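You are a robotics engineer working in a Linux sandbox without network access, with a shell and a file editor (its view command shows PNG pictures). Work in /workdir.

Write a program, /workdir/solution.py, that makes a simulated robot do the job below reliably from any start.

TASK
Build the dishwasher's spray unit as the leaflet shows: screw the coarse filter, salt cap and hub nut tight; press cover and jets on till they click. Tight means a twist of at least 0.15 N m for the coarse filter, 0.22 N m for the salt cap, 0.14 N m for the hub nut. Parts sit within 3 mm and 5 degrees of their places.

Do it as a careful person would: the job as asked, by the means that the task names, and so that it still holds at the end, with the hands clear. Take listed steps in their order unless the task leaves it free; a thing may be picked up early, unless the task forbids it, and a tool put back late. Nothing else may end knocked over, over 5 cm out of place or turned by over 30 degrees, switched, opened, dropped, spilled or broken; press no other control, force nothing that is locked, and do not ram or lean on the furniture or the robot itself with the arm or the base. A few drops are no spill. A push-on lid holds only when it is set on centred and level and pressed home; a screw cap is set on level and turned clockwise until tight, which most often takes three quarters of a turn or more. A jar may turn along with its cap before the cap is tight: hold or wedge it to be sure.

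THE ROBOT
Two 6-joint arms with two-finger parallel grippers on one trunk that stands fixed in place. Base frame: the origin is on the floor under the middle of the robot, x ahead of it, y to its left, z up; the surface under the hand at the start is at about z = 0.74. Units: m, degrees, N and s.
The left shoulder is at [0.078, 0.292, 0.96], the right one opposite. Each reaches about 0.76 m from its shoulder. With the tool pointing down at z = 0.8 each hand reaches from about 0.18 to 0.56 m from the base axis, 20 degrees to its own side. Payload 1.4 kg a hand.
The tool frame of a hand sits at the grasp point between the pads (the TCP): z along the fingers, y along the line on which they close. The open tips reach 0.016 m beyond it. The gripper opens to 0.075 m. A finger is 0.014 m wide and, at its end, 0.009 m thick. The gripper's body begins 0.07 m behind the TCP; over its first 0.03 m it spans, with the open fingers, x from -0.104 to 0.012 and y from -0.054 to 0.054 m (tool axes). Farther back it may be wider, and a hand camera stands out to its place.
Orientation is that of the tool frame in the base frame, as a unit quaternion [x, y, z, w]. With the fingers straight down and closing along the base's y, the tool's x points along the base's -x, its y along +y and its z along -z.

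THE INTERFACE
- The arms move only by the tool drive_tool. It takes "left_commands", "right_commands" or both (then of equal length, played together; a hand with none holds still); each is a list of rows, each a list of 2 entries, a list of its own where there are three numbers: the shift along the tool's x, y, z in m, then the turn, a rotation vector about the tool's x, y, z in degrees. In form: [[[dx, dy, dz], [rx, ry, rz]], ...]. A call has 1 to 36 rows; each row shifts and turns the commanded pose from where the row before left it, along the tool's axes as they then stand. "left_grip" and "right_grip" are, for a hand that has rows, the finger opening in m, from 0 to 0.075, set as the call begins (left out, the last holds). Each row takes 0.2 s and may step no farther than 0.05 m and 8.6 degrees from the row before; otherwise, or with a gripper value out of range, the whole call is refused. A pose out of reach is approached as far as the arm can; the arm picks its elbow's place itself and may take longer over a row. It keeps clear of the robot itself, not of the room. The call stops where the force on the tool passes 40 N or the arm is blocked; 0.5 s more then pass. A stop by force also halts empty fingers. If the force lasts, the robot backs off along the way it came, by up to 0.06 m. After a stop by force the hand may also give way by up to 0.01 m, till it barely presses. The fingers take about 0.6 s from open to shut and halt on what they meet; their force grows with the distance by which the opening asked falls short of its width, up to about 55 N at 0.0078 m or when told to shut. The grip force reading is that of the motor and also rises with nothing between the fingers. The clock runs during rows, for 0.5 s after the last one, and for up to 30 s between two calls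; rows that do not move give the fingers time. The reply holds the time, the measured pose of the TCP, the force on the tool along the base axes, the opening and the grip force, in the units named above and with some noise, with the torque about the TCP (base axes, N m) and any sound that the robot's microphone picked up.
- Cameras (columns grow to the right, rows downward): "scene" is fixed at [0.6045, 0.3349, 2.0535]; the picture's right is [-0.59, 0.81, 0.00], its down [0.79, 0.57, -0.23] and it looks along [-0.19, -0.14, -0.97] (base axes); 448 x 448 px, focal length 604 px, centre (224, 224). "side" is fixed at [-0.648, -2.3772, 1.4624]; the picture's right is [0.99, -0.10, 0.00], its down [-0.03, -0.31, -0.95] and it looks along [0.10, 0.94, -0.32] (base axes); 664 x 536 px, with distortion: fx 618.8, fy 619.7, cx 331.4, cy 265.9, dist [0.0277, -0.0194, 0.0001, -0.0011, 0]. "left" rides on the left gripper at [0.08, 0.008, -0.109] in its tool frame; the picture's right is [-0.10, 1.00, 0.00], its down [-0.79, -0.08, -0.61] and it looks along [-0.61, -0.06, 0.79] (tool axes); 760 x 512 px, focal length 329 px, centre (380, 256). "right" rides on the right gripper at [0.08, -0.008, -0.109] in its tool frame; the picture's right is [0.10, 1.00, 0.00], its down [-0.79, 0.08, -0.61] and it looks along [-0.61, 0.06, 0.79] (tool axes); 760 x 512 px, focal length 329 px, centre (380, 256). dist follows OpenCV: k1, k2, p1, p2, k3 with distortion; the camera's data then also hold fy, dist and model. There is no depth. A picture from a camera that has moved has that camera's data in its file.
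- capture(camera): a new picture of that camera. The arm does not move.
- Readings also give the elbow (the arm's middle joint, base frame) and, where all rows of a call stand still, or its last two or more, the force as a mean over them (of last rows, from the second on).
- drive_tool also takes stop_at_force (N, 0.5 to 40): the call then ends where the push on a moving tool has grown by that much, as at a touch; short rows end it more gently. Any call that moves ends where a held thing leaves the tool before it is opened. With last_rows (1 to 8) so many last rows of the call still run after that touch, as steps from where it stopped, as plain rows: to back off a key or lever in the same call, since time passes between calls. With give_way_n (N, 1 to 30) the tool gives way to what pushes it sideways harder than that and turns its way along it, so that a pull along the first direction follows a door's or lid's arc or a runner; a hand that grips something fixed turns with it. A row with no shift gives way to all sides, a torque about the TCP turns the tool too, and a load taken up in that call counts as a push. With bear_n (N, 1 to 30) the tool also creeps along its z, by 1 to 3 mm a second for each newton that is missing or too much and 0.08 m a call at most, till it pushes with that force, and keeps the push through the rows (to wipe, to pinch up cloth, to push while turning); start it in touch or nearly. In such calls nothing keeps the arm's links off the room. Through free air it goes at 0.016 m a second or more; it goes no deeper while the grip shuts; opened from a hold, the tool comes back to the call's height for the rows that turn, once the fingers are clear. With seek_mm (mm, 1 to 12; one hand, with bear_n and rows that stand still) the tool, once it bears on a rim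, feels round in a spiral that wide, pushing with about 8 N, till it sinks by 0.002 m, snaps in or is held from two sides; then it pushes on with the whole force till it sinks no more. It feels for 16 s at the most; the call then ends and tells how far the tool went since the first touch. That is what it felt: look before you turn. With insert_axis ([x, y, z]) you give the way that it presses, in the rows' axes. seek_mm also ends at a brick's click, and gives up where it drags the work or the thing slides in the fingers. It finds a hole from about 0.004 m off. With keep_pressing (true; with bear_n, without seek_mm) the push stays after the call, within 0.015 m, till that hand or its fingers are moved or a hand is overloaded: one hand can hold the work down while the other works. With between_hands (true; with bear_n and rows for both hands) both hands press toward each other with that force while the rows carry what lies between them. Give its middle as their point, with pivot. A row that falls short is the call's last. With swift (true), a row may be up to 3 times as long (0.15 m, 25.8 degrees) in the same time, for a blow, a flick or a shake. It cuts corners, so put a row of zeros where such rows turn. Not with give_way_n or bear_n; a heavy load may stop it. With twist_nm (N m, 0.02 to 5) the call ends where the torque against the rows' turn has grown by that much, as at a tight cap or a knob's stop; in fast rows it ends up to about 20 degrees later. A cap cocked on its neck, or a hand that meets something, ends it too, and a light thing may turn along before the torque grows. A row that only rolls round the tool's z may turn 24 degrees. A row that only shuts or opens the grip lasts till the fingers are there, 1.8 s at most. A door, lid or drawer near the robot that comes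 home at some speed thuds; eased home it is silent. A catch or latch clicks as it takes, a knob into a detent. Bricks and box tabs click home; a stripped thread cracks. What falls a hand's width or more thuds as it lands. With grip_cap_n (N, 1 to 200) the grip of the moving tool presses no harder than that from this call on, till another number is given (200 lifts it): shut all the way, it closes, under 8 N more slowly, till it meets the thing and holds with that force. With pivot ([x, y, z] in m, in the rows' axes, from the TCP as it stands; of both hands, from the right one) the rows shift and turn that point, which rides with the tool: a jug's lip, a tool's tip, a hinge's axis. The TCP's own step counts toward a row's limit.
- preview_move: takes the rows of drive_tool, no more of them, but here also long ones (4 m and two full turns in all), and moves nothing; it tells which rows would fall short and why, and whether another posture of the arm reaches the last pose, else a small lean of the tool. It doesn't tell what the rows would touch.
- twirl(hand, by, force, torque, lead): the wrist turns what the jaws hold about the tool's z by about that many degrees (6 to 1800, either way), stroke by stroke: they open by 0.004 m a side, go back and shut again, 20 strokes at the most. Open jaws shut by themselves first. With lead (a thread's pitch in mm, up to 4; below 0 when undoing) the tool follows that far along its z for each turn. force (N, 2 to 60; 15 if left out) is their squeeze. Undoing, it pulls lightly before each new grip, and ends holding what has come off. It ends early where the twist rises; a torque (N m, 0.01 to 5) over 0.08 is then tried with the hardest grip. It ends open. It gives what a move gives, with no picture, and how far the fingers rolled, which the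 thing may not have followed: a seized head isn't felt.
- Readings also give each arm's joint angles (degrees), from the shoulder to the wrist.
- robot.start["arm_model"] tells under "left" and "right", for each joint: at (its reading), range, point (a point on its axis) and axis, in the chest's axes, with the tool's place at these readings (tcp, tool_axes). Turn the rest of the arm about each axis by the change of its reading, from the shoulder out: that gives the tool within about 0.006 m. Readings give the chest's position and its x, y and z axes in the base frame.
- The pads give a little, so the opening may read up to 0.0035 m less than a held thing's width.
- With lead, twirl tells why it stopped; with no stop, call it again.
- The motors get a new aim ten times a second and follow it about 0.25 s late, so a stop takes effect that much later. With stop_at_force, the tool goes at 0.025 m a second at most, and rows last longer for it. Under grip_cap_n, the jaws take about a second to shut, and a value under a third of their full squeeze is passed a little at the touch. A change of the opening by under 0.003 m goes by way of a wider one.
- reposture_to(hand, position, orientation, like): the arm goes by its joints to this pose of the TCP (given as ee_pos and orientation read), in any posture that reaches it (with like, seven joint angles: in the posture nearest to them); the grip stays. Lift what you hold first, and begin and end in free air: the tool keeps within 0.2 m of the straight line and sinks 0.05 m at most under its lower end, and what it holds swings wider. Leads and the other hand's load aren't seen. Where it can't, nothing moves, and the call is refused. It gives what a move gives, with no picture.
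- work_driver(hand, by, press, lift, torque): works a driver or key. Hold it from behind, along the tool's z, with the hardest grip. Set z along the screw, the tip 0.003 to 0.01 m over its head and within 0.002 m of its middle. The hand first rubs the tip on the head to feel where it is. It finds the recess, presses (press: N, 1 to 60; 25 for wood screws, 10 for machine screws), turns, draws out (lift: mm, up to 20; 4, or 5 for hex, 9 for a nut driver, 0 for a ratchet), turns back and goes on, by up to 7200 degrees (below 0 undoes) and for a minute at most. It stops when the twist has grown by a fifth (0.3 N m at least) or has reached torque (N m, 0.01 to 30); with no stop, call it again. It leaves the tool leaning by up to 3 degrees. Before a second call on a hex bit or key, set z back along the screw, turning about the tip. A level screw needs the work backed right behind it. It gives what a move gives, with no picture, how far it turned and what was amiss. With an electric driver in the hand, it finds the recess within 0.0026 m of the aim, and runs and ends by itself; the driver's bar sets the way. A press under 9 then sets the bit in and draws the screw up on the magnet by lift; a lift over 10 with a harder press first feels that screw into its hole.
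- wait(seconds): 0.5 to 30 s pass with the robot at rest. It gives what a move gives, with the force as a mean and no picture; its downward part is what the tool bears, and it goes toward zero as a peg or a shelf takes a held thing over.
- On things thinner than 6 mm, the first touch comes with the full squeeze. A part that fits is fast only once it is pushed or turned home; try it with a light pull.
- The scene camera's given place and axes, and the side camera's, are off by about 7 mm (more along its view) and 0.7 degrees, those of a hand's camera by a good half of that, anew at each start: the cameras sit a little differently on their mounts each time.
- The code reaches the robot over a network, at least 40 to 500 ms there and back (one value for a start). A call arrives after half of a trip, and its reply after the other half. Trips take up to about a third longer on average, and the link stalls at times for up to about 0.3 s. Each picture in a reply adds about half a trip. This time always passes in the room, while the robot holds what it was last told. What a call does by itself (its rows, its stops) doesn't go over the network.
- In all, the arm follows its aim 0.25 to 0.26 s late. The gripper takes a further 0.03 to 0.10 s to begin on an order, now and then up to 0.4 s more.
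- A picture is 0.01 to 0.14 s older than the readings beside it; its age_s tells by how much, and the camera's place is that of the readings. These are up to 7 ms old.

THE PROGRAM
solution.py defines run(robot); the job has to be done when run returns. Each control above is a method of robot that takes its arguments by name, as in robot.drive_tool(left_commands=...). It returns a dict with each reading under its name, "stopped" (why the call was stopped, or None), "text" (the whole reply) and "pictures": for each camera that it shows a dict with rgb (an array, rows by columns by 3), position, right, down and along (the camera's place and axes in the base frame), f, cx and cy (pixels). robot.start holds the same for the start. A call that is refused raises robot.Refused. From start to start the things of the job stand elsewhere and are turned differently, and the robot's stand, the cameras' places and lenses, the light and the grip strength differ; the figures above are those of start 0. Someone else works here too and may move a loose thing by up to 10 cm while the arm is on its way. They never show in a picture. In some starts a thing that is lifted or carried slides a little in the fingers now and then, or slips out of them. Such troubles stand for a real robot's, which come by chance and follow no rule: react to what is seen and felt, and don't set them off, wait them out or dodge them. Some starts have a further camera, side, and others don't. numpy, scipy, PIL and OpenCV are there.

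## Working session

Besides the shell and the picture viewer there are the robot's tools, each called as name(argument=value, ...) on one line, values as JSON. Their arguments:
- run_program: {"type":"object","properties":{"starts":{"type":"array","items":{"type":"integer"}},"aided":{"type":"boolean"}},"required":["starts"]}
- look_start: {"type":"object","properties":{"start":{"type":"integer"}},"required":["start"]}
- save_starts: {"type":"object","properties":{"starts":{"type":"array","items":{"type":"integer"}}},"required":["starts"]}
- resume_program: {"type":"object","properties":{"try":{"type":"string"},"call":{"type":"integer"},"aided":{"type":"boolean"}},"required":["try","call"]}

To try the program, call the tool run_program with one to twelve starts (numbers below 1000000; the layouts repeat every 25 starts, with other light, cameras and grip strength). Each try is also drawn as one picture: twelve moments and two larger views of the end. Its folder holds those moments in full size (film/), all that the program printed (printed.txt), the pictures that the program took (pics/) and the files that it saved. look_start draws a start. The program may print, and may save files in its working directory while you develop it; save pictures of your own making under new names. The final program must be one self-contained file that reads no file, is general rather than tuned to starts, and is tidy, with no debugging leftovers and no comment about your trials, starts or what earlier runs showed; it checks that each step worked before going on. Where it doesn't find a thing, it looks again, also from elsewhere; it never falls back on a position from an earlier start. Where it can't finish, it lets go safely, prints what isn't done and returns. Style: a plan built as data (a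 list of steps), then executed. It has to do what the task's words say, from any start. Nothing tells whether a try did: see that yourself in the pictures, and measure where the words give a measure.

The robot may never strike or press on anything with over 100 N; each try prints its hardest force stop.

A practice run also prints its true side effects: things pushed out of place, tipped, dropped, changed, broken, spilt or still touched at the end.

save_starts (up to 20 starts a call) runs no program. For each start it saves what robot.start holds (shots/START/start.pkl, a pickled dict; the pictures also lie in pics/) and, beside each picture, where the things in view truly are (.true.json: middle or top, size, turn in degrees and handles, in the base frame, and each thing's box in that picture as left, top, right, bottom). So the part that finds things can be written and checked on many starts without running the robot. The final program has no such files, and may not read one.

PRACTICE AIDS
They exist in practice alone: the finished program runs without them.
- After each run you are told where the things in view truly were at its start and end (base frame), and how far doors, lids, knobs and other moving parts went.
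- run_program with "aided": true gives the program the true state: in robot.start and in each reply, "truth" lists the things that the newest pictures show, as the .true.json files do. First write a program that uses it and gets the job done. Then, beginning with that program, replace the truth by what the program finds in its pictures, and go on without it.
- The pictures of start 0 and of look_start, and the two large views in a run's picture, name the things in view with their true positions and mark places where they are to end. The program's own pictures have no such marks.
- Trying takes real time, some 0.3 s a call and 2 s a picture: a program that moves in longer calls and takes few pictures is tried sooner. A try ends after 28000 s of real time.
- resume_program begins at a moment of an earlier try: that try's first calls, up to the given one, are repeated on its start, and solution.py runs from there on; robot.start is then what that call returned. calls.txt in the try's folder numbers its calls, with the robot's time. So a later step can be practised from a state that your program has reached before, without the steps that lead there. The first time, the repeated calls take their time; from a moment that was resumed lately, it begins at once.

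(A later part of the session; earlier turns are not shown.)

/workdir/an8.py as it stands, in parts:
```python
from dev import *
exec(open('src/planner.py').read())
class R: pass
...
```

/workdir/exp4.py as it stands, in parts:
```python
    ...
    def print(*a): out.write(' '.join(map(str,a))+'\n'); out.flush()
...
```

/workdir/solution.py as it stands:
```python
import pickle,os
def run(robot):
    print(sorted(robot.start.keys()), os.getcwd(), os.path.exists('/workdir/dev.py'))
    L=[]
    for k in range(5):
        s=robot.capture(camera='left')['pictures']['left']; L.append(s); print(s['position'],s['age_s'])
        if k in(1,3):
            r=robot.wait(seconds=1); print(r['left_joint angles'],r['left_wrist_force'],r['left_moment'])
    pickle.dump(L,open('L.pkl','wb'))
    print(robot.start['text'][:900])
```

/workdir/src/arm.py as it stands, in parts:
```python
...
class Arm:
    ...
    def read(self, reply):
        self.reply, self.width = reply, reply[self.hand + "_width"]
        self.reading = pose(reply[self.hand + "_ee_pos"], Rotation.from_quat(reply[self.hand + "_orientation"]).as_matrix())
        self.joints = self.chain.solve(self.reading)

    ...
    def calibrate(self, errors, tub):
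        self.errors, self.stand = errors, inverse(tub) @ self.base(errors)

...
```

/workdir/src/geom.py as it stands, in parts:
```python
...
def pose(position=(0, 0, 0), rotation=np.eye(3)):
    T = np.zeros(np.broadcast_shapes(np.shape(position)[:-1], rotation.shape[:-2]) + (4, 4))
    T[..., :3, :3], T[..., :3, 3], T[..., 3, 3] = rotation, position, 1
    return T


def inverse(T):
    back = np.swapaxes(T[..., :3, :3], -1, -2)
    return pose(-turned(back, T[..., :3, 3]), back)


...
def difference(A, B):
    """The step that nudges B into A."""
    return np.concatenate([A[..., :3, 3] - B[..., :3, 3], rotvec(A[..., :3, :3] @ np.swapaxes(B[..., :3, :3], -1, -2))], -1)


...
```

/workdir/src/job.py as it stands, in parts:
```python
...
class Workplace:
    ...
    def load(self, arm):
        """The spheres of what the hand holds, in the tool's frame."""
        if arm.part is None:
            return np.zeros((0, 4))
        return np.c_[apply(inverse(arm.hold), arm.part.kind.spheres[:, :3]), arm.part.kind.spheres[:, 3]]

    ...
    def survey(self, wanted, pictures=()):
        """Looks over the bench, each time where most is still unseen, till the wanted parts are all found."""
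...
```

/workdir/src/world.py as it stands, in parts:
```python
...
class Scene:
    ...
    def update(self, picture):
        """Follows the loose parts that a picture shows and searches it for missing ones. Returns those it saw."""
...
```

```bash
cd /workdir && cat > src/devhooks.py <<'E'


# ---------------------------------------------------------------- development only
import os, pickle, time
np.set_printoptions(precision=2, suppress=True, linewidth=200)
_dev = {"calls": 0, "out": None, "t": 0}
def note(*a):
    if _dev["out"] is None: _dev["out"] = open("notes.txt", "w")
    _dev["out"].write(f"[{_dev['calls']} {_dev['t']:.0f}s] " + " ".join(map(str, a)) + "\n"); _dev["out"].flush()
def mm(T, B=None):
    return np.round(difference(T, pose() if B is None else B) * ([1000] * 3 + [57.3] * 3), 1)
class Counting:
    def __init__(self, robot, start): self._r, self.start, self.Refused = robot, start, robot.Refused
    def __getattr__(self, name):
        def call(**k):
            _dev["calls"] += 1
            r = getattr(self._r, name)(**k); _dev["t"] = r.get("time_s", _dev["t"]); _dev["last"] = r
            return r
        return call
def checkpoint(w, tag):
    st = dict(start=w.robot.start, calls=_dev["calls"], tag=tag, place=w.calibration.place, parts=[{k: v for k, v in vars(p).items() if k != "kind"} for p in w.scene.parts],
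              arms=[dict(errors=a.errors, leaning=a.leaning, mount_offsets=a.mount_offsets, hold=a.hold, parked=a.parked) for a in w.arms],
              held=[w.scene.parts.index(a.part) if a.part else None for a in w.arms], sightings=[w.calibration.sightings[a] for a in w.arms])
    st["start"] = {k: ({n: {q: u for q, u in p.items() if q != "rgb"} for n, p in v.items()} if k == "pictures" else v) for k, v in st["start"].items()}
    pickle.dump(st, open(f"state_{_dev['calls']:04d}.pkl", "wb")); note("checkpoint", tag)
def begin(robot, cls):
    """-> workplace, tag of the checkpoint resumed from (None for a fresh start)"""
    if robot.start["time_s"] < 0.01: return cls(Counting(robot, robot.start)), None
    st = pickle.load(open(open("/workdir/tmp/resume.txt").read().strip(), "rb")); _dev["calls"] = st["calls"]
    w = cls(Counting(robot, st["start"])); w.calibration.place = st["place"]; w.scene.fixed[3] = TRUNK, inverse(w.calibration.tub)
    for p, d in zip(w.scene.parts, st["parts"]): vars(p).update(d)
    for a, d, h, s in zip(w.arms, st["arms"], st["held"], st["sightings"]):
        vars(a).update(d); a.calibrate(a.errors, w.calibration.tub); a.part = None if h is None else w.scene.parts[h]; w.calibration.sightings[a] = s
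    r = w.robot.wait(seconds=0.5)
    for a in w.arms: a.read(r)
    return w, st["tag"]
E
cat > mk.sh <<'E'
#!/bin/bash
# mk.sh tail.py : development build
cd /workdir; (for m in $(cat src/ORDER) devhooks; do cat src/$m.py; done; cat "$@") > solution.py; python3 -m py_compile solution.py
E
chmod +x mk.sh; echo geom shape models parts vision arm world planner job > src/ORDER
sed -i "s/^exec(open('src\/planner.py').read())//" an8.py
cat > exp5.py <<'E'
def run(robot):
    w,tag=begin(robot,Workplace); t=time.process_time()
    pics=w.calibrate(); note('cpu',time.process_time()-t)
    w.survey(w.scene.parts,pics); note('cpu',time.process_time()-t)
    for p in w.scene.parts: note(p.kind.name,None if p.pose is None else ((w.calibration.tub@p.pose)[:3,3]*1000).round(1))
    checkpoint(w,'surveyed'); print('missing',[p.kind.name for p in w.scene.parts if p.pose is None])
E
./mk.sh exp5.py
```

```text
(no output)
```

run_program(starts=[10,8])

```text
start 10: the program ran to its end; ended at 198 s after 67 calls; force stops 0; side effects: none; picture: runs/012_start10/film.png
truly, at the start (base frame, m): drain valve middle [0.285, -0.239, 0.751], turned -15.0 degrees; mesh plate middle [0.34, 0.334, 0.749], turned 161.0 degrees; fine filter middle [0.441, 0.086, 0.773], turned -139.0 degrees; salt seal middle [0.308, -0.108, 0.756], turned -92.0 degrees; bearing washer middle [0.305, -0.182, 0.757], turned -92.0 degrees; spray arm middle [0.51, 0.322, 0.749], turned -92.0 degrees; pump cover middle [0.194, -0.176, 0.748], turned 90.0 degrees; coarse filter middle [0.498, -0.097, 0.768], turned -112.0 degrees; salt cap middle [0.505, -0.229, 0.75], turned -172.0 degrees; hub nut middle [0.444, -0.305, 0.749], turned 99.0 degrees; orange jet middle [0.225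, -0.043, 0.748], turned -107.0 degrees; orange jet middle [0.183, 0.124, 0.748], turned -26.0 degrees; white jet middle [0.379, -0.054, 0.746], turned 158.0 degrees; white jet middle [0.391, -0.206, 0.746], turned 88.0 degrees; crumb catcher middle [0.26, -0.325, 0.765], turned -90.0 degrees; trap body middle [0.368, -0.375, 0.779], turned 80.0 degrees
truly, at the end (base frame, m): drain valve middle [0.285, -0.239, 0.751], turned -15.0 degrees; mesh plate middle [0.34, 0.334, 0.749], turned 161.0 degrees; fine filter middle [0.441, 0.086, 0.773], turned -139.0 degrees; salt seal middle [0.308, -0.108, 0.756], turned -92.0 degrees; bearing washer middle [0.305, -0.182, 0.757], turned -92.0 degrees; spray arm middle [0.51, 0.322, 0.749], turned -92.0 degrees; pump cover middle [0.194, -0.176, 0.748], turned 90.0 degrees; coarse filter middle [0.498, -0.097, 0.768], turned -112.0 degrees; salt cap middle [0.505, -0.229, 0.75], turned -172.0 degrees; hub nut middle [0.444, -0.305, 0.749], turned 99.0 degrees; orange jet middle [0.225, -0.043, 0.748], turned -107.0 degrees; orange jet middle [0.183, 0.124, 0.748], turned -26.0 degrees; white jet middle [0.379, -0.054, 0.746], turned 158.0 degrees; white jet middle [0.391, -0.206, 0.746], turned 88.0 degrees; washer rest middle [0.307, -0.14, 0.747], turned -92.0 degrees; crumb catcher middle [0.26, -0.325, 0.765], turned -90.0 degrees
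missing []

start 8: the program ran to its end; ended at 115 s after 43 calls; force stops 0; side effects: none; picture: runs/012_start8/film.png
truly, at the start (base frame, m): drain valve middle [0.405, 0.048, 0.751], turned -141.0 degrees; mesh plate middle [0.446, 0.451, 0.749], turned 108.0 degrees; fine filter middle [0.643, 0.191, 0.773], turned 87.0 degrees; salt seal middle [0.492, -0.012, 0.756], turned -80.0 degrees; bearing washer middle [0.504, -0.085, 0.757], turned -80.0 degrees; spray arm middle [0.627, 0.423, 0.749], turned -93.0 degrees; pump cover middle [0.46, -0.179, 0.748], turned -37.0 degrees; coarse filter middle [0.605, -0.162, 0.768], turned 25.0 degrees; salt cap middle [0.545, 0.279, 0.75], turned 84.0 degrees; hub nut middle [0.583, -0.034, 0.749], turned -122.0 degrees; orange jet middle [0.429, -0.08, 0.748], turned 84.0 degrees; orange jet middle [0.428, -0.026, 0.748], turned 62.0 degrees; white jet middle [0.371, -0.173, 0.746], turned 29.0 degrees; white jet middle [0.502, 0.156, 0.746], turned 23.0 degrees; crumb catcher middle [0.36, -0.225, 0.765], turned -90.0 degrees; trap bottom middle [0.36, -0.315, 0.768], turned -78.0 degrees
truly, at the end (base frame, m): drain valve middle [0.405, 0.048, 0.751], turned -141.0 degrees; mesh plate middle [0.446, 0.451, 0.749], turned 108.0 degrees; fine filter middle [0.643, 0.191, 0.773], turned 87.0 degrees; salt seal middle [0.492, -0.012, 0.756], turned -80.0 degrees; bearing washer middle [0.504, -0.085, 0.757], turned -80.0 degrees; spray arm middle [0.627, 0.423, 0.749], turned -93.0 degrees; pump cover middle [0.46, -0.179, 0.748], turned -37.0 degrees; coarse filter middle [0.605, -0.162, 0.768], turned 25.0 degrees; salt cap middle [0.545, 0.279, 0.75], turned 84.0 degrees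; hub nut middle [0.583, -0.034, 0.749], turned -122.0 degrees; orange jet middle [0.429, -0.08, 0.748], turned 84.0 degrees; orange jet middle [0.428, -0.026, 0.748], turned 62.0 degrees; white jet middle [0.371, -0.173, 0.746], turned 29.0 degrees; white jet middle [0.502, 0.156, 0.746], turned 23.0 degrees; trap bottom middle [0.36, -0.315, 0.768], turned -78.0 degrees; leaflet middle [0.789, 0.195, 0.873], turned -90.0 degrees
missing []
```

```bash
cd /workdir && ls && cat src/ORDER && wc -l src/*.py *.py && cat mk.sh && cat devhooks.py && cat exp5.py
```

```text
__pycache__
an1.py
an2.py
an3.py
an4.py
an5.py
an6.py
an7.py
an8.py
an9.py
ba0.py
ba1.py
base.py
cal0.py
dev.py
exp1.py
exp2.py
exp3.py
exp4.py
exp5.py
grip0.py
grip1.py
hgt.py
kin.py
mk.sh
old
ov.py
pics
runs
shape_old.py
shots
solution.py
src
start0
stat1.py
stat2.py
stiff0.py
t_arm.py
t_tub.py
tmp
truth.py
geom shape models parts vision arm world planner job
   241 src/arm.py
    36 src/devhooks.py
    79 src/geom.py
   121 src/job.py
    71 src/models.py
   126 src/parts.py
   125 src/planner.py
   104 src/shape.py
   255 src/vision.py
    76 src/world.py
    21 an1.py
    61 an2.py
    14 an3.py
    30 an4.py
    13 an5.py
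    16 an6.py
     7 an7.py
    31 an8.py
    22 an9.py
    42 ba0.py
   139 ba1.py
    37 base.py
    35 cal0.py
    28 dev.py
    20 exp1.py
    13 exp2.py
    30 exp3.py
    52 exp4.py
     6 exp5.py
    16 grip0.py
    66 grip1.py
    18 hgt.py
    40 kin.py
    18 ov.py
    84 shape_old.py
  1240 solution.py
    19 stat1.py
     9 stat2.py
    18 stiff0.py
    11 t_arm.py
    14 t_tub.py
     7 truth.py
  3411 total
#!/bin/bash
# mk.sh tail.py : development build
cd /workdir; (for m in $(cat src/ORDER) devhooks; do cat src/$m.py; done; cat "$@") > solution.py; python3 -m py_compile solution.pycat: devhooks.py: No such file or directory
```

```bash
cd /workdir && cat src/geom.py src/shape.py src/models.py src/parts.py
```

```text
from dataclasses import dataclass
from functools import cached_property, lru_cache

import cv2
import numpy as np
from scipy.optimize import least_squares
from scipy.spatial.transform import Rotation

# ---------------------------------------------------------------- poses (4 x 4 matrices)

X, Y, Z = np.eye(3)


def unit(v):
    return v / (np.linalg.norm(v, axis=-1, keepdims=True) + 1e-12)


def dot(a, b):
    return np.sum(a * b, -1)


def rot(vector):
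    """The rotation matrices of rotation vectors in radians."""
    return Rotation.from_rotvec(np.array(vector, float)).as_matrix()


def turn(axis, degrees):
    return rot(axis * np.radians(degrees)[..., None])


def rotvec(matrix):
    return Rotation.from_matrix(matrix).as_rotvec()


def turned(rotation, vector):
    return (rotation @ np.asarray(vector, float)[..., None])[..., 0]


def angle_about(axis, a, b):
    """The degrees by which a has to turn about the axis to point like b."""
    return np.degrees(np.arctan2(dot(axis, np.cross(a, b)), dot(a, b) - dot(a, axis) * dot(b, axis)))


def pose(position=(0, 0, 0), rotation=np.eye(3)):
    T = np.zeros(np.broadcast_shapes(np.shape(position)[:-1], rotation.shape[:-2]) + (4, 4))
    T[..., :3, :3], T[..., :3, 3], T[..., 3, 3] = rotation, position, 1
    return T


def inverse(T):
    back = np.swapaxes(T[..., :3, :3], -1, -2)
    return pose(-turned(back, T[..., :3, 3]), back)


def apply(T, points):
    """The points as a pose carries them; for many poses, all of the points for each."""
    return np.asarray(points) @ np.swapaxes(T[..., :3, :3], -1, -2) + (T[:3, 3] if T.ndim == 2 else T[:, None, :3, 3])


def nudged(T, step):
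    """T shifted by step[:3] and turned about its own origin by step[3:], along the outer axes."""
    return pose(T[..., :3, 3] + step[..., :3], rot(step[..., 3:]) @ T[..., :3, :3])


def difference(A, B):
    """The step that nudges B into A."""
    return np.concatenate([A[..., :3, 3] - B[..., :3, 3], rotvec(A[..., :3, :3] @ np.swapaxes(B[..., :3, :3], -1, -2))], -1)


def shifted(T, shift):
    return pose(T[..., :3, 3] + shift, T[..., :3, :3])


def heading(T):
    return np.degrees(np.arctan2(T[1, 0], T[0, 0]))


def wrap(degrees, period=360.0):
    return (degrees + period / 2) % period - period / 2


# ---------------------------------------------------------------- shapes of things

# A cue weighs lightness, red against green and yellow against blue so that a thing stands out from its ground.
ANY, LIGHT, DARK, GREY = (0, 0, 0), (1, 0, 0), (-1, 0, 0), (0, -0.5, -2)


class Shape:
    """A thing as a camera sees it: points along its edges, and solids that hide what lies behind.

    An edge point has a tangent, the normals of its two faces, the radius of its rounding and a cue. It
    counts where it is part of the outline or, if it is a crease, wherever one of its faces is seen.
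    """

    def __init__(self, boxes=(), tubes=()):
        self.edges = np.zeros((0, 17))
        self.boxes, self.tubes = [np.array(box) for box in boxes], list(tubes)

    @cached_property
    def bounds(self):
        corners = np.vstack(self.boxes + [[(x - r, y - r, low), (x + r, y + r, high)] for x, y, _, r, low, high in self.tubes] + [self.edges[:, :3]])
        return np.array([corners.min(0), corners.max(0)])

    def edge(self, points, tangent, one, other, bevel=0.0, cue=ANY, crease=False):
        rows = np.zeros((len(points), 17))
        rows[:, 0:3] = points - bevel * (np.asarray(one) + other)
        rows[:, 3:6], rows[:, 6:9], rows[:, 9:12], rows[:, 12:] = tangent, one, other, (bevel, crease, *cue)
        self.edges = np.vstack([self.edges, rows])

    def circle(self, centre, radius, face=1, hole=False, count=48, **look):
        """The upper (face 1) or lower (face -1) rim of an upright cylinder or hole."""
        angles = (np.arange(count) + 0.5) * 2 * np.pi / count
        out = np.c_[np.cos(angles), np.sin(angles), np.zeros(count)]
        self.edge(centre + radius * out, np.cross(Z, out), face * Z, -out if hole else out, **look)

    def line(self, start, end, one, other, count=20, **look):
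        start, end = np.array(start), np.array(end)
        self.edge(start + np.linspace(0.06, 0.94, count)[:, None] * (end - start), unit(end - start), one, other, **look)

    def cylinder(self, radius, low, high, xy=(0, 0), bore=0.0, bevel=0.0005, cue=ANY, count=48, foot=True):
        self.circle((*xy, high), radius, count=count, bevel=bevel, cue=cue)
        if foot:
            self.circle((*xy, low), radius, face=-1, count=count, bevel=bevel, cue=cue)
        heights = np.linspace(low, high, 3 + min(10, int(count * (high - low) / (6 * radius))))[1:-1]
        for side in (1, -1):
            self.edge([(*xy, z) for z in heights], side * Z, np.zeros(3), np.zeros(3), bevel=radius, cue=cue)
        self.tubes.append((*xy, bore, radius, low, high))
        return self

    def block(self, low, high, count=10, **look):
        corners = np.array([low, high])
        for a, b, c in ((0, 1, 2), (1, 2, 0), (2, 0, 1)):
            for i, j in ((0, 0), (0, 1), (1, 0), (1, 1)):
                ends = corners.copy()
                ends[:, b], ends[:, c] = corners[i, b], corners[j, c]
                self.line(*ends, (2 * i - 1) * np.eye(3)[b], (2 * j - 1) * np.eye(3)[c],
                          count=int(count * np.ptp(ends[:, a]) / np.ptp(corners, axis=0).max() + 0.5), **look)
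        self.boxes.append(corners)

    def outline(self, eye):
        """The edge points as they lie for an eye there, the way out of the thing at each, and which of them show."""
        core, tangent, one, other = np.hsplit(self.edges[:, :12], 4)
        bevel = self.edges[:, 12:13]
        ray = core - eye
        across = ray - np.sum(ray * tangent, 1, keepdims=True) * tangent
        out = unit(np.cross(tangent, ray))
        flank = ~one.any(1)
        fronts = (np.sum(one * ray, 1) < 0).astype(int) + (np.sum(other * ray, 1) < 0)
        creased = (fronts == 2) & (self.edges[:, 13] > 0)
        out *= np.where(flank | (np.sum(out * np.where(creased[:, None], other, one + other), 1) > 0), 1, -1)[:, None]
        sine = np.clip(bevel / (np.linalg.norm(across, axis=1, keepdims=True) + 1e-9), 0, 0.99)
        lean = np.where(creased[:, None], unit(one + other), out * np.sqrt(1 - sine ** 2) - unit(across) * sine)
        return core + bevel * lean, out, flank | (fronts == 1) | creased

    def hides(self, eye, points, margin=0.0):
        """Which of the points the thing's solids hide from the eye."""
        ray = points - eye
        ray = np.where(np.abs(ray) < 1e-9, 1e-9, ray)
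        hidden = np.zeros(len(points), bool)
        for low, high in self.boxes:
            a, b = (low - margin - eye) / ray, (high + margin - eye) / ray
            hidden |= np.maximum(np.minimum(a, b).max(1), 0) < np.minimum(np.maximum(a, b).min(1), 1)
        for x, y, bore, radius, low, high in self.tubes:
            a, b = (low - margin - eye[2]) / ray[:, 2], (high + margin - eye[2]) / ray[:, 2]
            enter, leave = np.maximum(np.minimum(a, b), 0), np.minimum(np.maximum(a, b), 1)
            offset, flat = eye[:2] - (x, y), ray[:, :2]
            nearest = np.clip(-(flat @ offset) / np.sum(flat * flat, 1), enter, leave)
            near, first, last = (np.linalg.norm(offset + t[:, None] * flat, axis=1) for t in (nearest, enter, leave))
            hidden |= (enter < leave) & (near < radius + margin) & (np.maximum(first, last) > bore - margin)
        return hidden

    def distance(self, points):
        """How far each point lies outside the thing's solids."""
        nearest = np.full(points.shape[:-1], np.inf)
        for low, high in self.boxes:
            beyond = np.maximum(low - points, points - high)
            nearest = np.minimum(nearest, np.linalg.norm(np.maximum(beyond, 0), axis=-1) + np.minimum(beyond.max(-1), 0))
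        for x, y, _, radius, low, high in self.tubes:
            side = np.hypot(points[..., 0] - x, points[..., 1] - y) - radius
            end = np.maximum(low - points[..., 2], points[..., 2] - high)
            outside = np.hypot(np.maximum(side, 0), np.maximum(end, 0))
            nearest = np.minimum(nearest, outside + np.minimum(np.maximum(side, end), 0))
        return nearest


# The tub's frame stands on the bench under the post, with y toward the sump. Each part's frame is under its middle.
BENCH = 0.74
NECK, SUMP, DRAIN = (0, -0.078), (0, 0.095), (-0.036, 0.040)
BELLY, FLOOR, DECK, RIM, NECK_TOP, SHOULDER, POST_TOP = 0.020, 0.056, 0.075, 0.0815, 0.0935, 0.098, 0.132
PEGS = (0.130, 0.072)


def tub_shape():
    shape, side, near, step, far = Shape(), 0.075, -0.110, -0.050, 0.150
    for s in (1, -1):
        shape.line((s * side, near, DECK), (s * side, step - 0.003, DECK), Z, s * X, 12, cue=DARK)
        shape.line((s * side, step, RIM), (s * side, far, RIM), Z, s * X, 36, cue=DARK, bevel=0.0027)
        shape.line((s * side, near, BELLY), (s * side, near, DECK), -Y, s * X, 6, cue=DARK)
        shape.boxes.append(np.sort([(s * 0.0735, step, BELLY), (s * 0.067, far - 0.0015, RIM - 0.0015)], axis=0))
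    shape.line((-side, near, DECK), (side, near, DECK), Z, -Y, 28, cue=DARK)
    shape.line((-side, far, RIM), (side, far, RIM), Z, Y, 28, cue=DARK, bevel=0.0027)
    shape.boxes += [np.array(box) for box in (
        ((-side, near, BELLY), (side, step, DECK)), ((-side, step, BELLY), (side, far, FLOOR)),
        ((-0.0735, step, BELLY), (0.0735, step + 0.008, RIM - 0.0015)),
        ((-0.0735, far - 0.008, BELLY), (0.0735, far - 0.0015, RIM - 0.0015)))]
    shape.cylinder(0.0201, DECK, NECK_TOP, NECK, bevel=0.0017, cue=LIGHT, foot=False)
    shape.circle((*NECK, NECK_TOP), 0.016, hole=True, crease=True, cue=LIGHT)
    shape.cylinder(0.014, FLOOR, SHOULDER, bevel=0.0015, cue=LIGHT, foot=False, count=32)
    shape.cylinder(0.009, SHOULDER - 0.003, POST_TOP, bevel=0.0007, cue=LIGHT, foot=False, count=32)
    shape.circle((*SUMP, FLOOR), 0.0284, hole=True, crease=True, cue=LIGHT)
    shape.circle((*DRAIN, FLOOR), 0.0095, hole=True, crease=True, cue=LIGHT, count=24)
    return shape


# One finger's outline as its own camera sees it, in the tool's frame with the fingers shut.
FINGER = np.array([(-44.0, 1.65, -28), (-7.8, -0.2, 15), (4.7, 0.1, 16.3), (5.6, 2.6, 16), (5.7, 7.3, -11.3), (6.4, 22.8, -50)]) / 1000


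def finger_corners(width, side):
    return (FINGER + (0, width / 2, 0)) * (1, side, 1)


def fingers_shape(width):
    shape = Shape()
    for side in (1, -1):
        corners = finger_corners(width, side)
        for start, end, count in zip(corners, corners[1:], (13, 4, 1, 8, 12)):
            points = start + np.arange(1, count + 1)[:, None] / (count + 2 if count > 12 else count + 1) * (end - start)
            shape.edge(points, side * unit(end - start), np.zeros(3), np.zeros(3), cue=DARK)
    return shape


def hand_spheres(width):
    """Rows of centre and radius that fill the fingers, the gripper's body, the camera and the wrist."""
    finger = [(x, r, z, r) for z, r, xs in (
        (9.5, 4.5, (-8, -2.5, 2.5)), (2, 4.5, (-14, -6, 2.5)), (-7, 5, (-21, -10, 2)),
        (-17, 6, (-29, -14, 1)), (-29, 8, (-38, -20, -1)), (-44, 11, (-62, -42, -23, -4))) for x in xs]
    finger = np.array(finger) + (0, 500 * width, 0, 0)
    body = [(x, y, -74, 17) for x in np.linspace(-91, -1, 5) for y in np.linspace(-41, 41, 4)]
    behind = [(80, 0, -112, 26), (40, 0, -125, 24), (-44, 0, -135, 64), (-44, 0, -195, 60), (-44, 0, -255, 60)]
    return np.vstack([finger, finger * (1, -1, 1, 1), body, behind]) / 1000


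TUB = tub_shape()
# What else stands around the tub: its feet and hose, the wall, the next kit, and the leaflet, which leans away.
FIXTURES = Shape(
    boxes=[((-0.101, -0.102, 0), (0.101, -0.076, 0.007)), ((-0.101, 0.114, 0), (-0.05, 0.141, 0.007)), ((0.05, 0.114, 0), (0.101, 0.141, 0.007)),
           ((0.07, 0.083, 0.022), (0.101, 0.107, 0.048)), ((-0.5, 0.415, 0), (0.6, 0.5, 1)), ((0.008, -0.495, 0), (0.108, -0.425, 0.08)),
           ((-0.2, -0.9, 0), (0.3, -0.475, 0.08)), ((0.125, -0.5, 0), (0.225, -0.43, 0.02))],
    tubes=[(-0.05, -0.41, 0, 0.021, 0, 0.05)])
LEAFLET = Shape(boxes=[((0, -0.22, -0.05), (0.3, 0.27, 0.33))]), pose((0.280, 0, 0), turn(Y, 34.0))
AREA = (-0.19, -0.46), (0.30, 0.40)
# The robot's trunk in its base frame: a slab, a mast and the feet of both arms.
TRUNK = Shape(boxes=[((-0.08, -0.43, 0.795), (0.168, 0.43, 0.865))], tubes=[(x, y, 0, 0.055, 0.86, 1.2) for x, y in ((0, 0), (0.06, 0.3), (0.06, -0.3))])


# ---------------------------------------------------------------- the parts

RED, ORANGE, YELLOW, GREEN, BLUE = (0, 1, 0), (0, 0.5, 0.5), (0, 0, 0.9), (0, -1, 0), (0, -0.3, -0.8)
STEEL = (0.35, -0.4, -1.8)


def knob_shape(radius, height, bevel, cue):
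    return Shape().cylinder(radius, 0, height, bevel=bevel, cue=cue)


def ring_shape(radius, bore, height, cue):
    shape = Shape().cylinder(radius, 0, height, bore=bore, cue=cue)
    shape.circle((0, 0, height), bore, hole=True, cue=cue)
    shape.circle((0, 0, 0), bore, hole=True, face=-1, cue=cue)
    return shape


def fine_filter_shape():
    shape = Shape().cylinder(0.028, 0.052, 0.066, bore=0.0243, cue=BLUE, count=64)
    shape.circle((0, 0, 0.066), 0.0243, hole=True, cue=BLUE)
    shape.circle((0, 0, 0), 0.026, face=-1, cue=BLUE)
    shape.tubes.append((0, 0, 0.024, 0.026, 0, 0.052))
    return shape


def coarse_filter_shape():
    shape = Shape().cylinder(0.028, 0.0405, 0.0454, cue=STEEL, count=64).cylinder(0.0181, 0, 0.041, count=32)
    shape.circle((0, 0, 0.0454), 0.018, hole=True, crease=True, cue=LIGHT, count=32)
    shape.block((-0.0265, -0.006, 0.0454), (0.0265, 0.006, 0.056), count=16, bevel=0.0015)
    return shape


PLATE_HOLES, PLATE_HANDLE = ((-0.045, 0.0295), (0.050, 0.0168)), np.array([(-0.0065, -0.0435, 0.003), (0.0285, -0.0305, 0.019)])


def plate_shape():
    shape = Shape()
    shape.block((-0.093, -0.068, 0), (0.093, 0.068, 0.003), count=40, cue=STEEL)
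    shape.boxes.clear()
    for x, radius in PLATE_HOLES:
        shape.circle((x, 0, 0.0035), radius, hole=True, crease=True, cue=STEEL)
    shape.block(*PLATE_HANDLE, count=10, bevel=0.001)
    shape.boxes.append(np.array([(-0.093, -0.068, 0), (0.093, 0.068, 0.002)]))
    return shape


BLADE = ((0.022, 0.052, 0.140, 0.150), (0.016, 0.020, 0.0115, 0.006))
BLADE_TOP = 0.014


def spray_arm_shape():
    shape = Shape().cylinder(0.023, 0, 0.018, bore=0.0096, bevel=0.002, cue=STEEL)
    shape.circle((0, 0, 0.018), 0.0096, hole=True, crease=True, cue=LIGHT, count=32)
    for end in (1, -1):
        for peg in PEGS:
            shape.cylinder(0.0039, BLADE_TOP, 0.018, (end * peg, 0), bevel=0.0003, cue=DARK, count=12)
        for side in (1, -1):
            corners = np.c_[np.transpose(BLADE) * (end, side), [BLADE_TOP] * 4]
            for a, b, count in zip(corners, corners[1:], (5, 18)):
                out = unit(np.cross(b - a, Z)) * -end * side
                shape.line(a, b, Z, out, count, bevel=0.002, cue=STEEL)
        shape.line((end * 0.150, -0.004, BLADE_TOP), (end * 0.150, 0.004, BLADE_TOP), Z, end * X, 3, bevel=0.002, cue=STEEL)
    shape.boxes += [np.array([(-x, -y, 0.002), (x, y, BLADE_TOP - 0.001)]) for x, y in ((0.149, 0.010), (0.105, 0.014), (0.075, 0.017))]
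    return shape


REST_TOP = 0.014


def rest_shape():
    shape = Shape()
    shape.block((-0.062, -0.032, 0), (0.062, 0.032, 0.004), count=24, cue=STEEL)
    shape.boxes.append(np.array([(-0.059, -0.009, 0), (0.059, 0.009, REST_TOP)]))
    return shape


@dataclass(frozen=True)
class Grip:
    """The fingers close on this width, over a point of the part and with their tips at a height above its foot."""
    width: float
    height: float
    yaws: tuple = ()  # of the tool against the part; none if any will do
    xy: tuple = (0, 0)


@dataclass(frozen=True)
class Kind:
    name: str
    shape: Shape
    paint: tuple      # red against green, yellow against blue, and the tolerance, as shares of the brightness
    face: float       # the height of what is seen from above
    grips: tuple      # the first one mounts the part; the others only fetch it
    period: int = 0   # the turn after which the part looks the same; 0 if it is round

    @cached_property
    def radius(self):
        return np.hypot(*self.shape.outline(100 * Z)[0][:, :2].T).max()

    @cached_property
    def spheres(self):
        """Rows of centre and radius that roughly fill the part."""
        step = min(0.008, self.radius / 2)
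        across = np.arange(-int(self.radius / step), int(self.radius / step) + 1)[::1 if self.radius < 0.02 else 2] * step
        grid = np.stack(np.meshgrid(across, across, np.arange(step, 0.07, 2 * step)), -1).reshape(-1, 3)
        grid = grid[self.shape.distance(grid) < step * 0.9]
        return np.c_[grid, np.full(len(grid), step)]


WHITE_PAINT, STEEL_PAINT, ORANGE_PAINT, BLUE_PAINT = (-0.004, -0.009, 0.07), (-0.012, -0.026, 0.036), (0.22, 0.24, 0.1), (-0.10, -0.26, 0.1)
ACROSS = (0, 180)
KINDS = {kind.name: kind for kind in (
    Kind("mesh plate", plate_shape(), STEEL_PAINT, 0.003, (Grip(0.013, 0.006, ACROSS, (0.011, -0.037)),), 360),
    Kind("spray arm", spray_arm_shape(), STEEL_PAINT, BLADE_TOP, (Grip(0.046, 0.004, ACROSS),), 180),
    Kind("washer rest", rest_shape(), (-0.038, -0.003, 0.036), 0.004, (), 180),
    Kind("fine filter", fine_filter_shape(), BLUE_PAINT, 0.066, (Grip(0.056, 0.053),)),
    Kind("coarse filter", coarse_filter_shape(), STEEL_PAINT, 0.046, (Grip(0.012, 0.0475, ACROSS), Grip(0.056, 0.034)), 180),
    Kind("salt cap", knob_shape(0.026, 0.020, 0.002, GREEN), (-0.26, 0.03, 0.1), 0.020, (Grip(0.052, 0.005),)),
    Kind("salt seal", ring_shape(0.026, 0.021, 0.005, ORANGE), ORANGE_PAINT, 0.005, (Grip(0.052, 0.0005),)),
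    Kind("bearing washer", ring_shape(0.017, 0.010, 0.006, YELLOW), (0.065, 0.28, 0.09), 0.006, (Grip(0.034, 0.0005),)),
    Kind("hub nut", knob_shape(0.0165, 0.018, 0.002, BLUE), BLUE_PAINT, 0.018, (Grip(0.033, 0.004),)),
    Kind("pump cover", knob_shape(0.016, 0.016, 0.0018, ANY), WHITE_PAINT, 0.016, (Grip(0.032, 0.004),)),
    Kind("drain valve", knob_shape(0.009, 0.022, 0.002, RED), (0.37, 0.21, 0.08), 0.022, (Grip(0.018, 0.013),)),
    Kind("orange jet", knob_shape(0.008, 0.016, 0.0018, ORANGE), ORANGE_PAINT, 0.016, (Grip(0.016, 0.004),)),
    Kind("white jet", knob_shape(0.008, 0.013, 0.0015, ANY), WHITE_PAINT, 0.013, (Grip(0.016, 0.003),)))}
```

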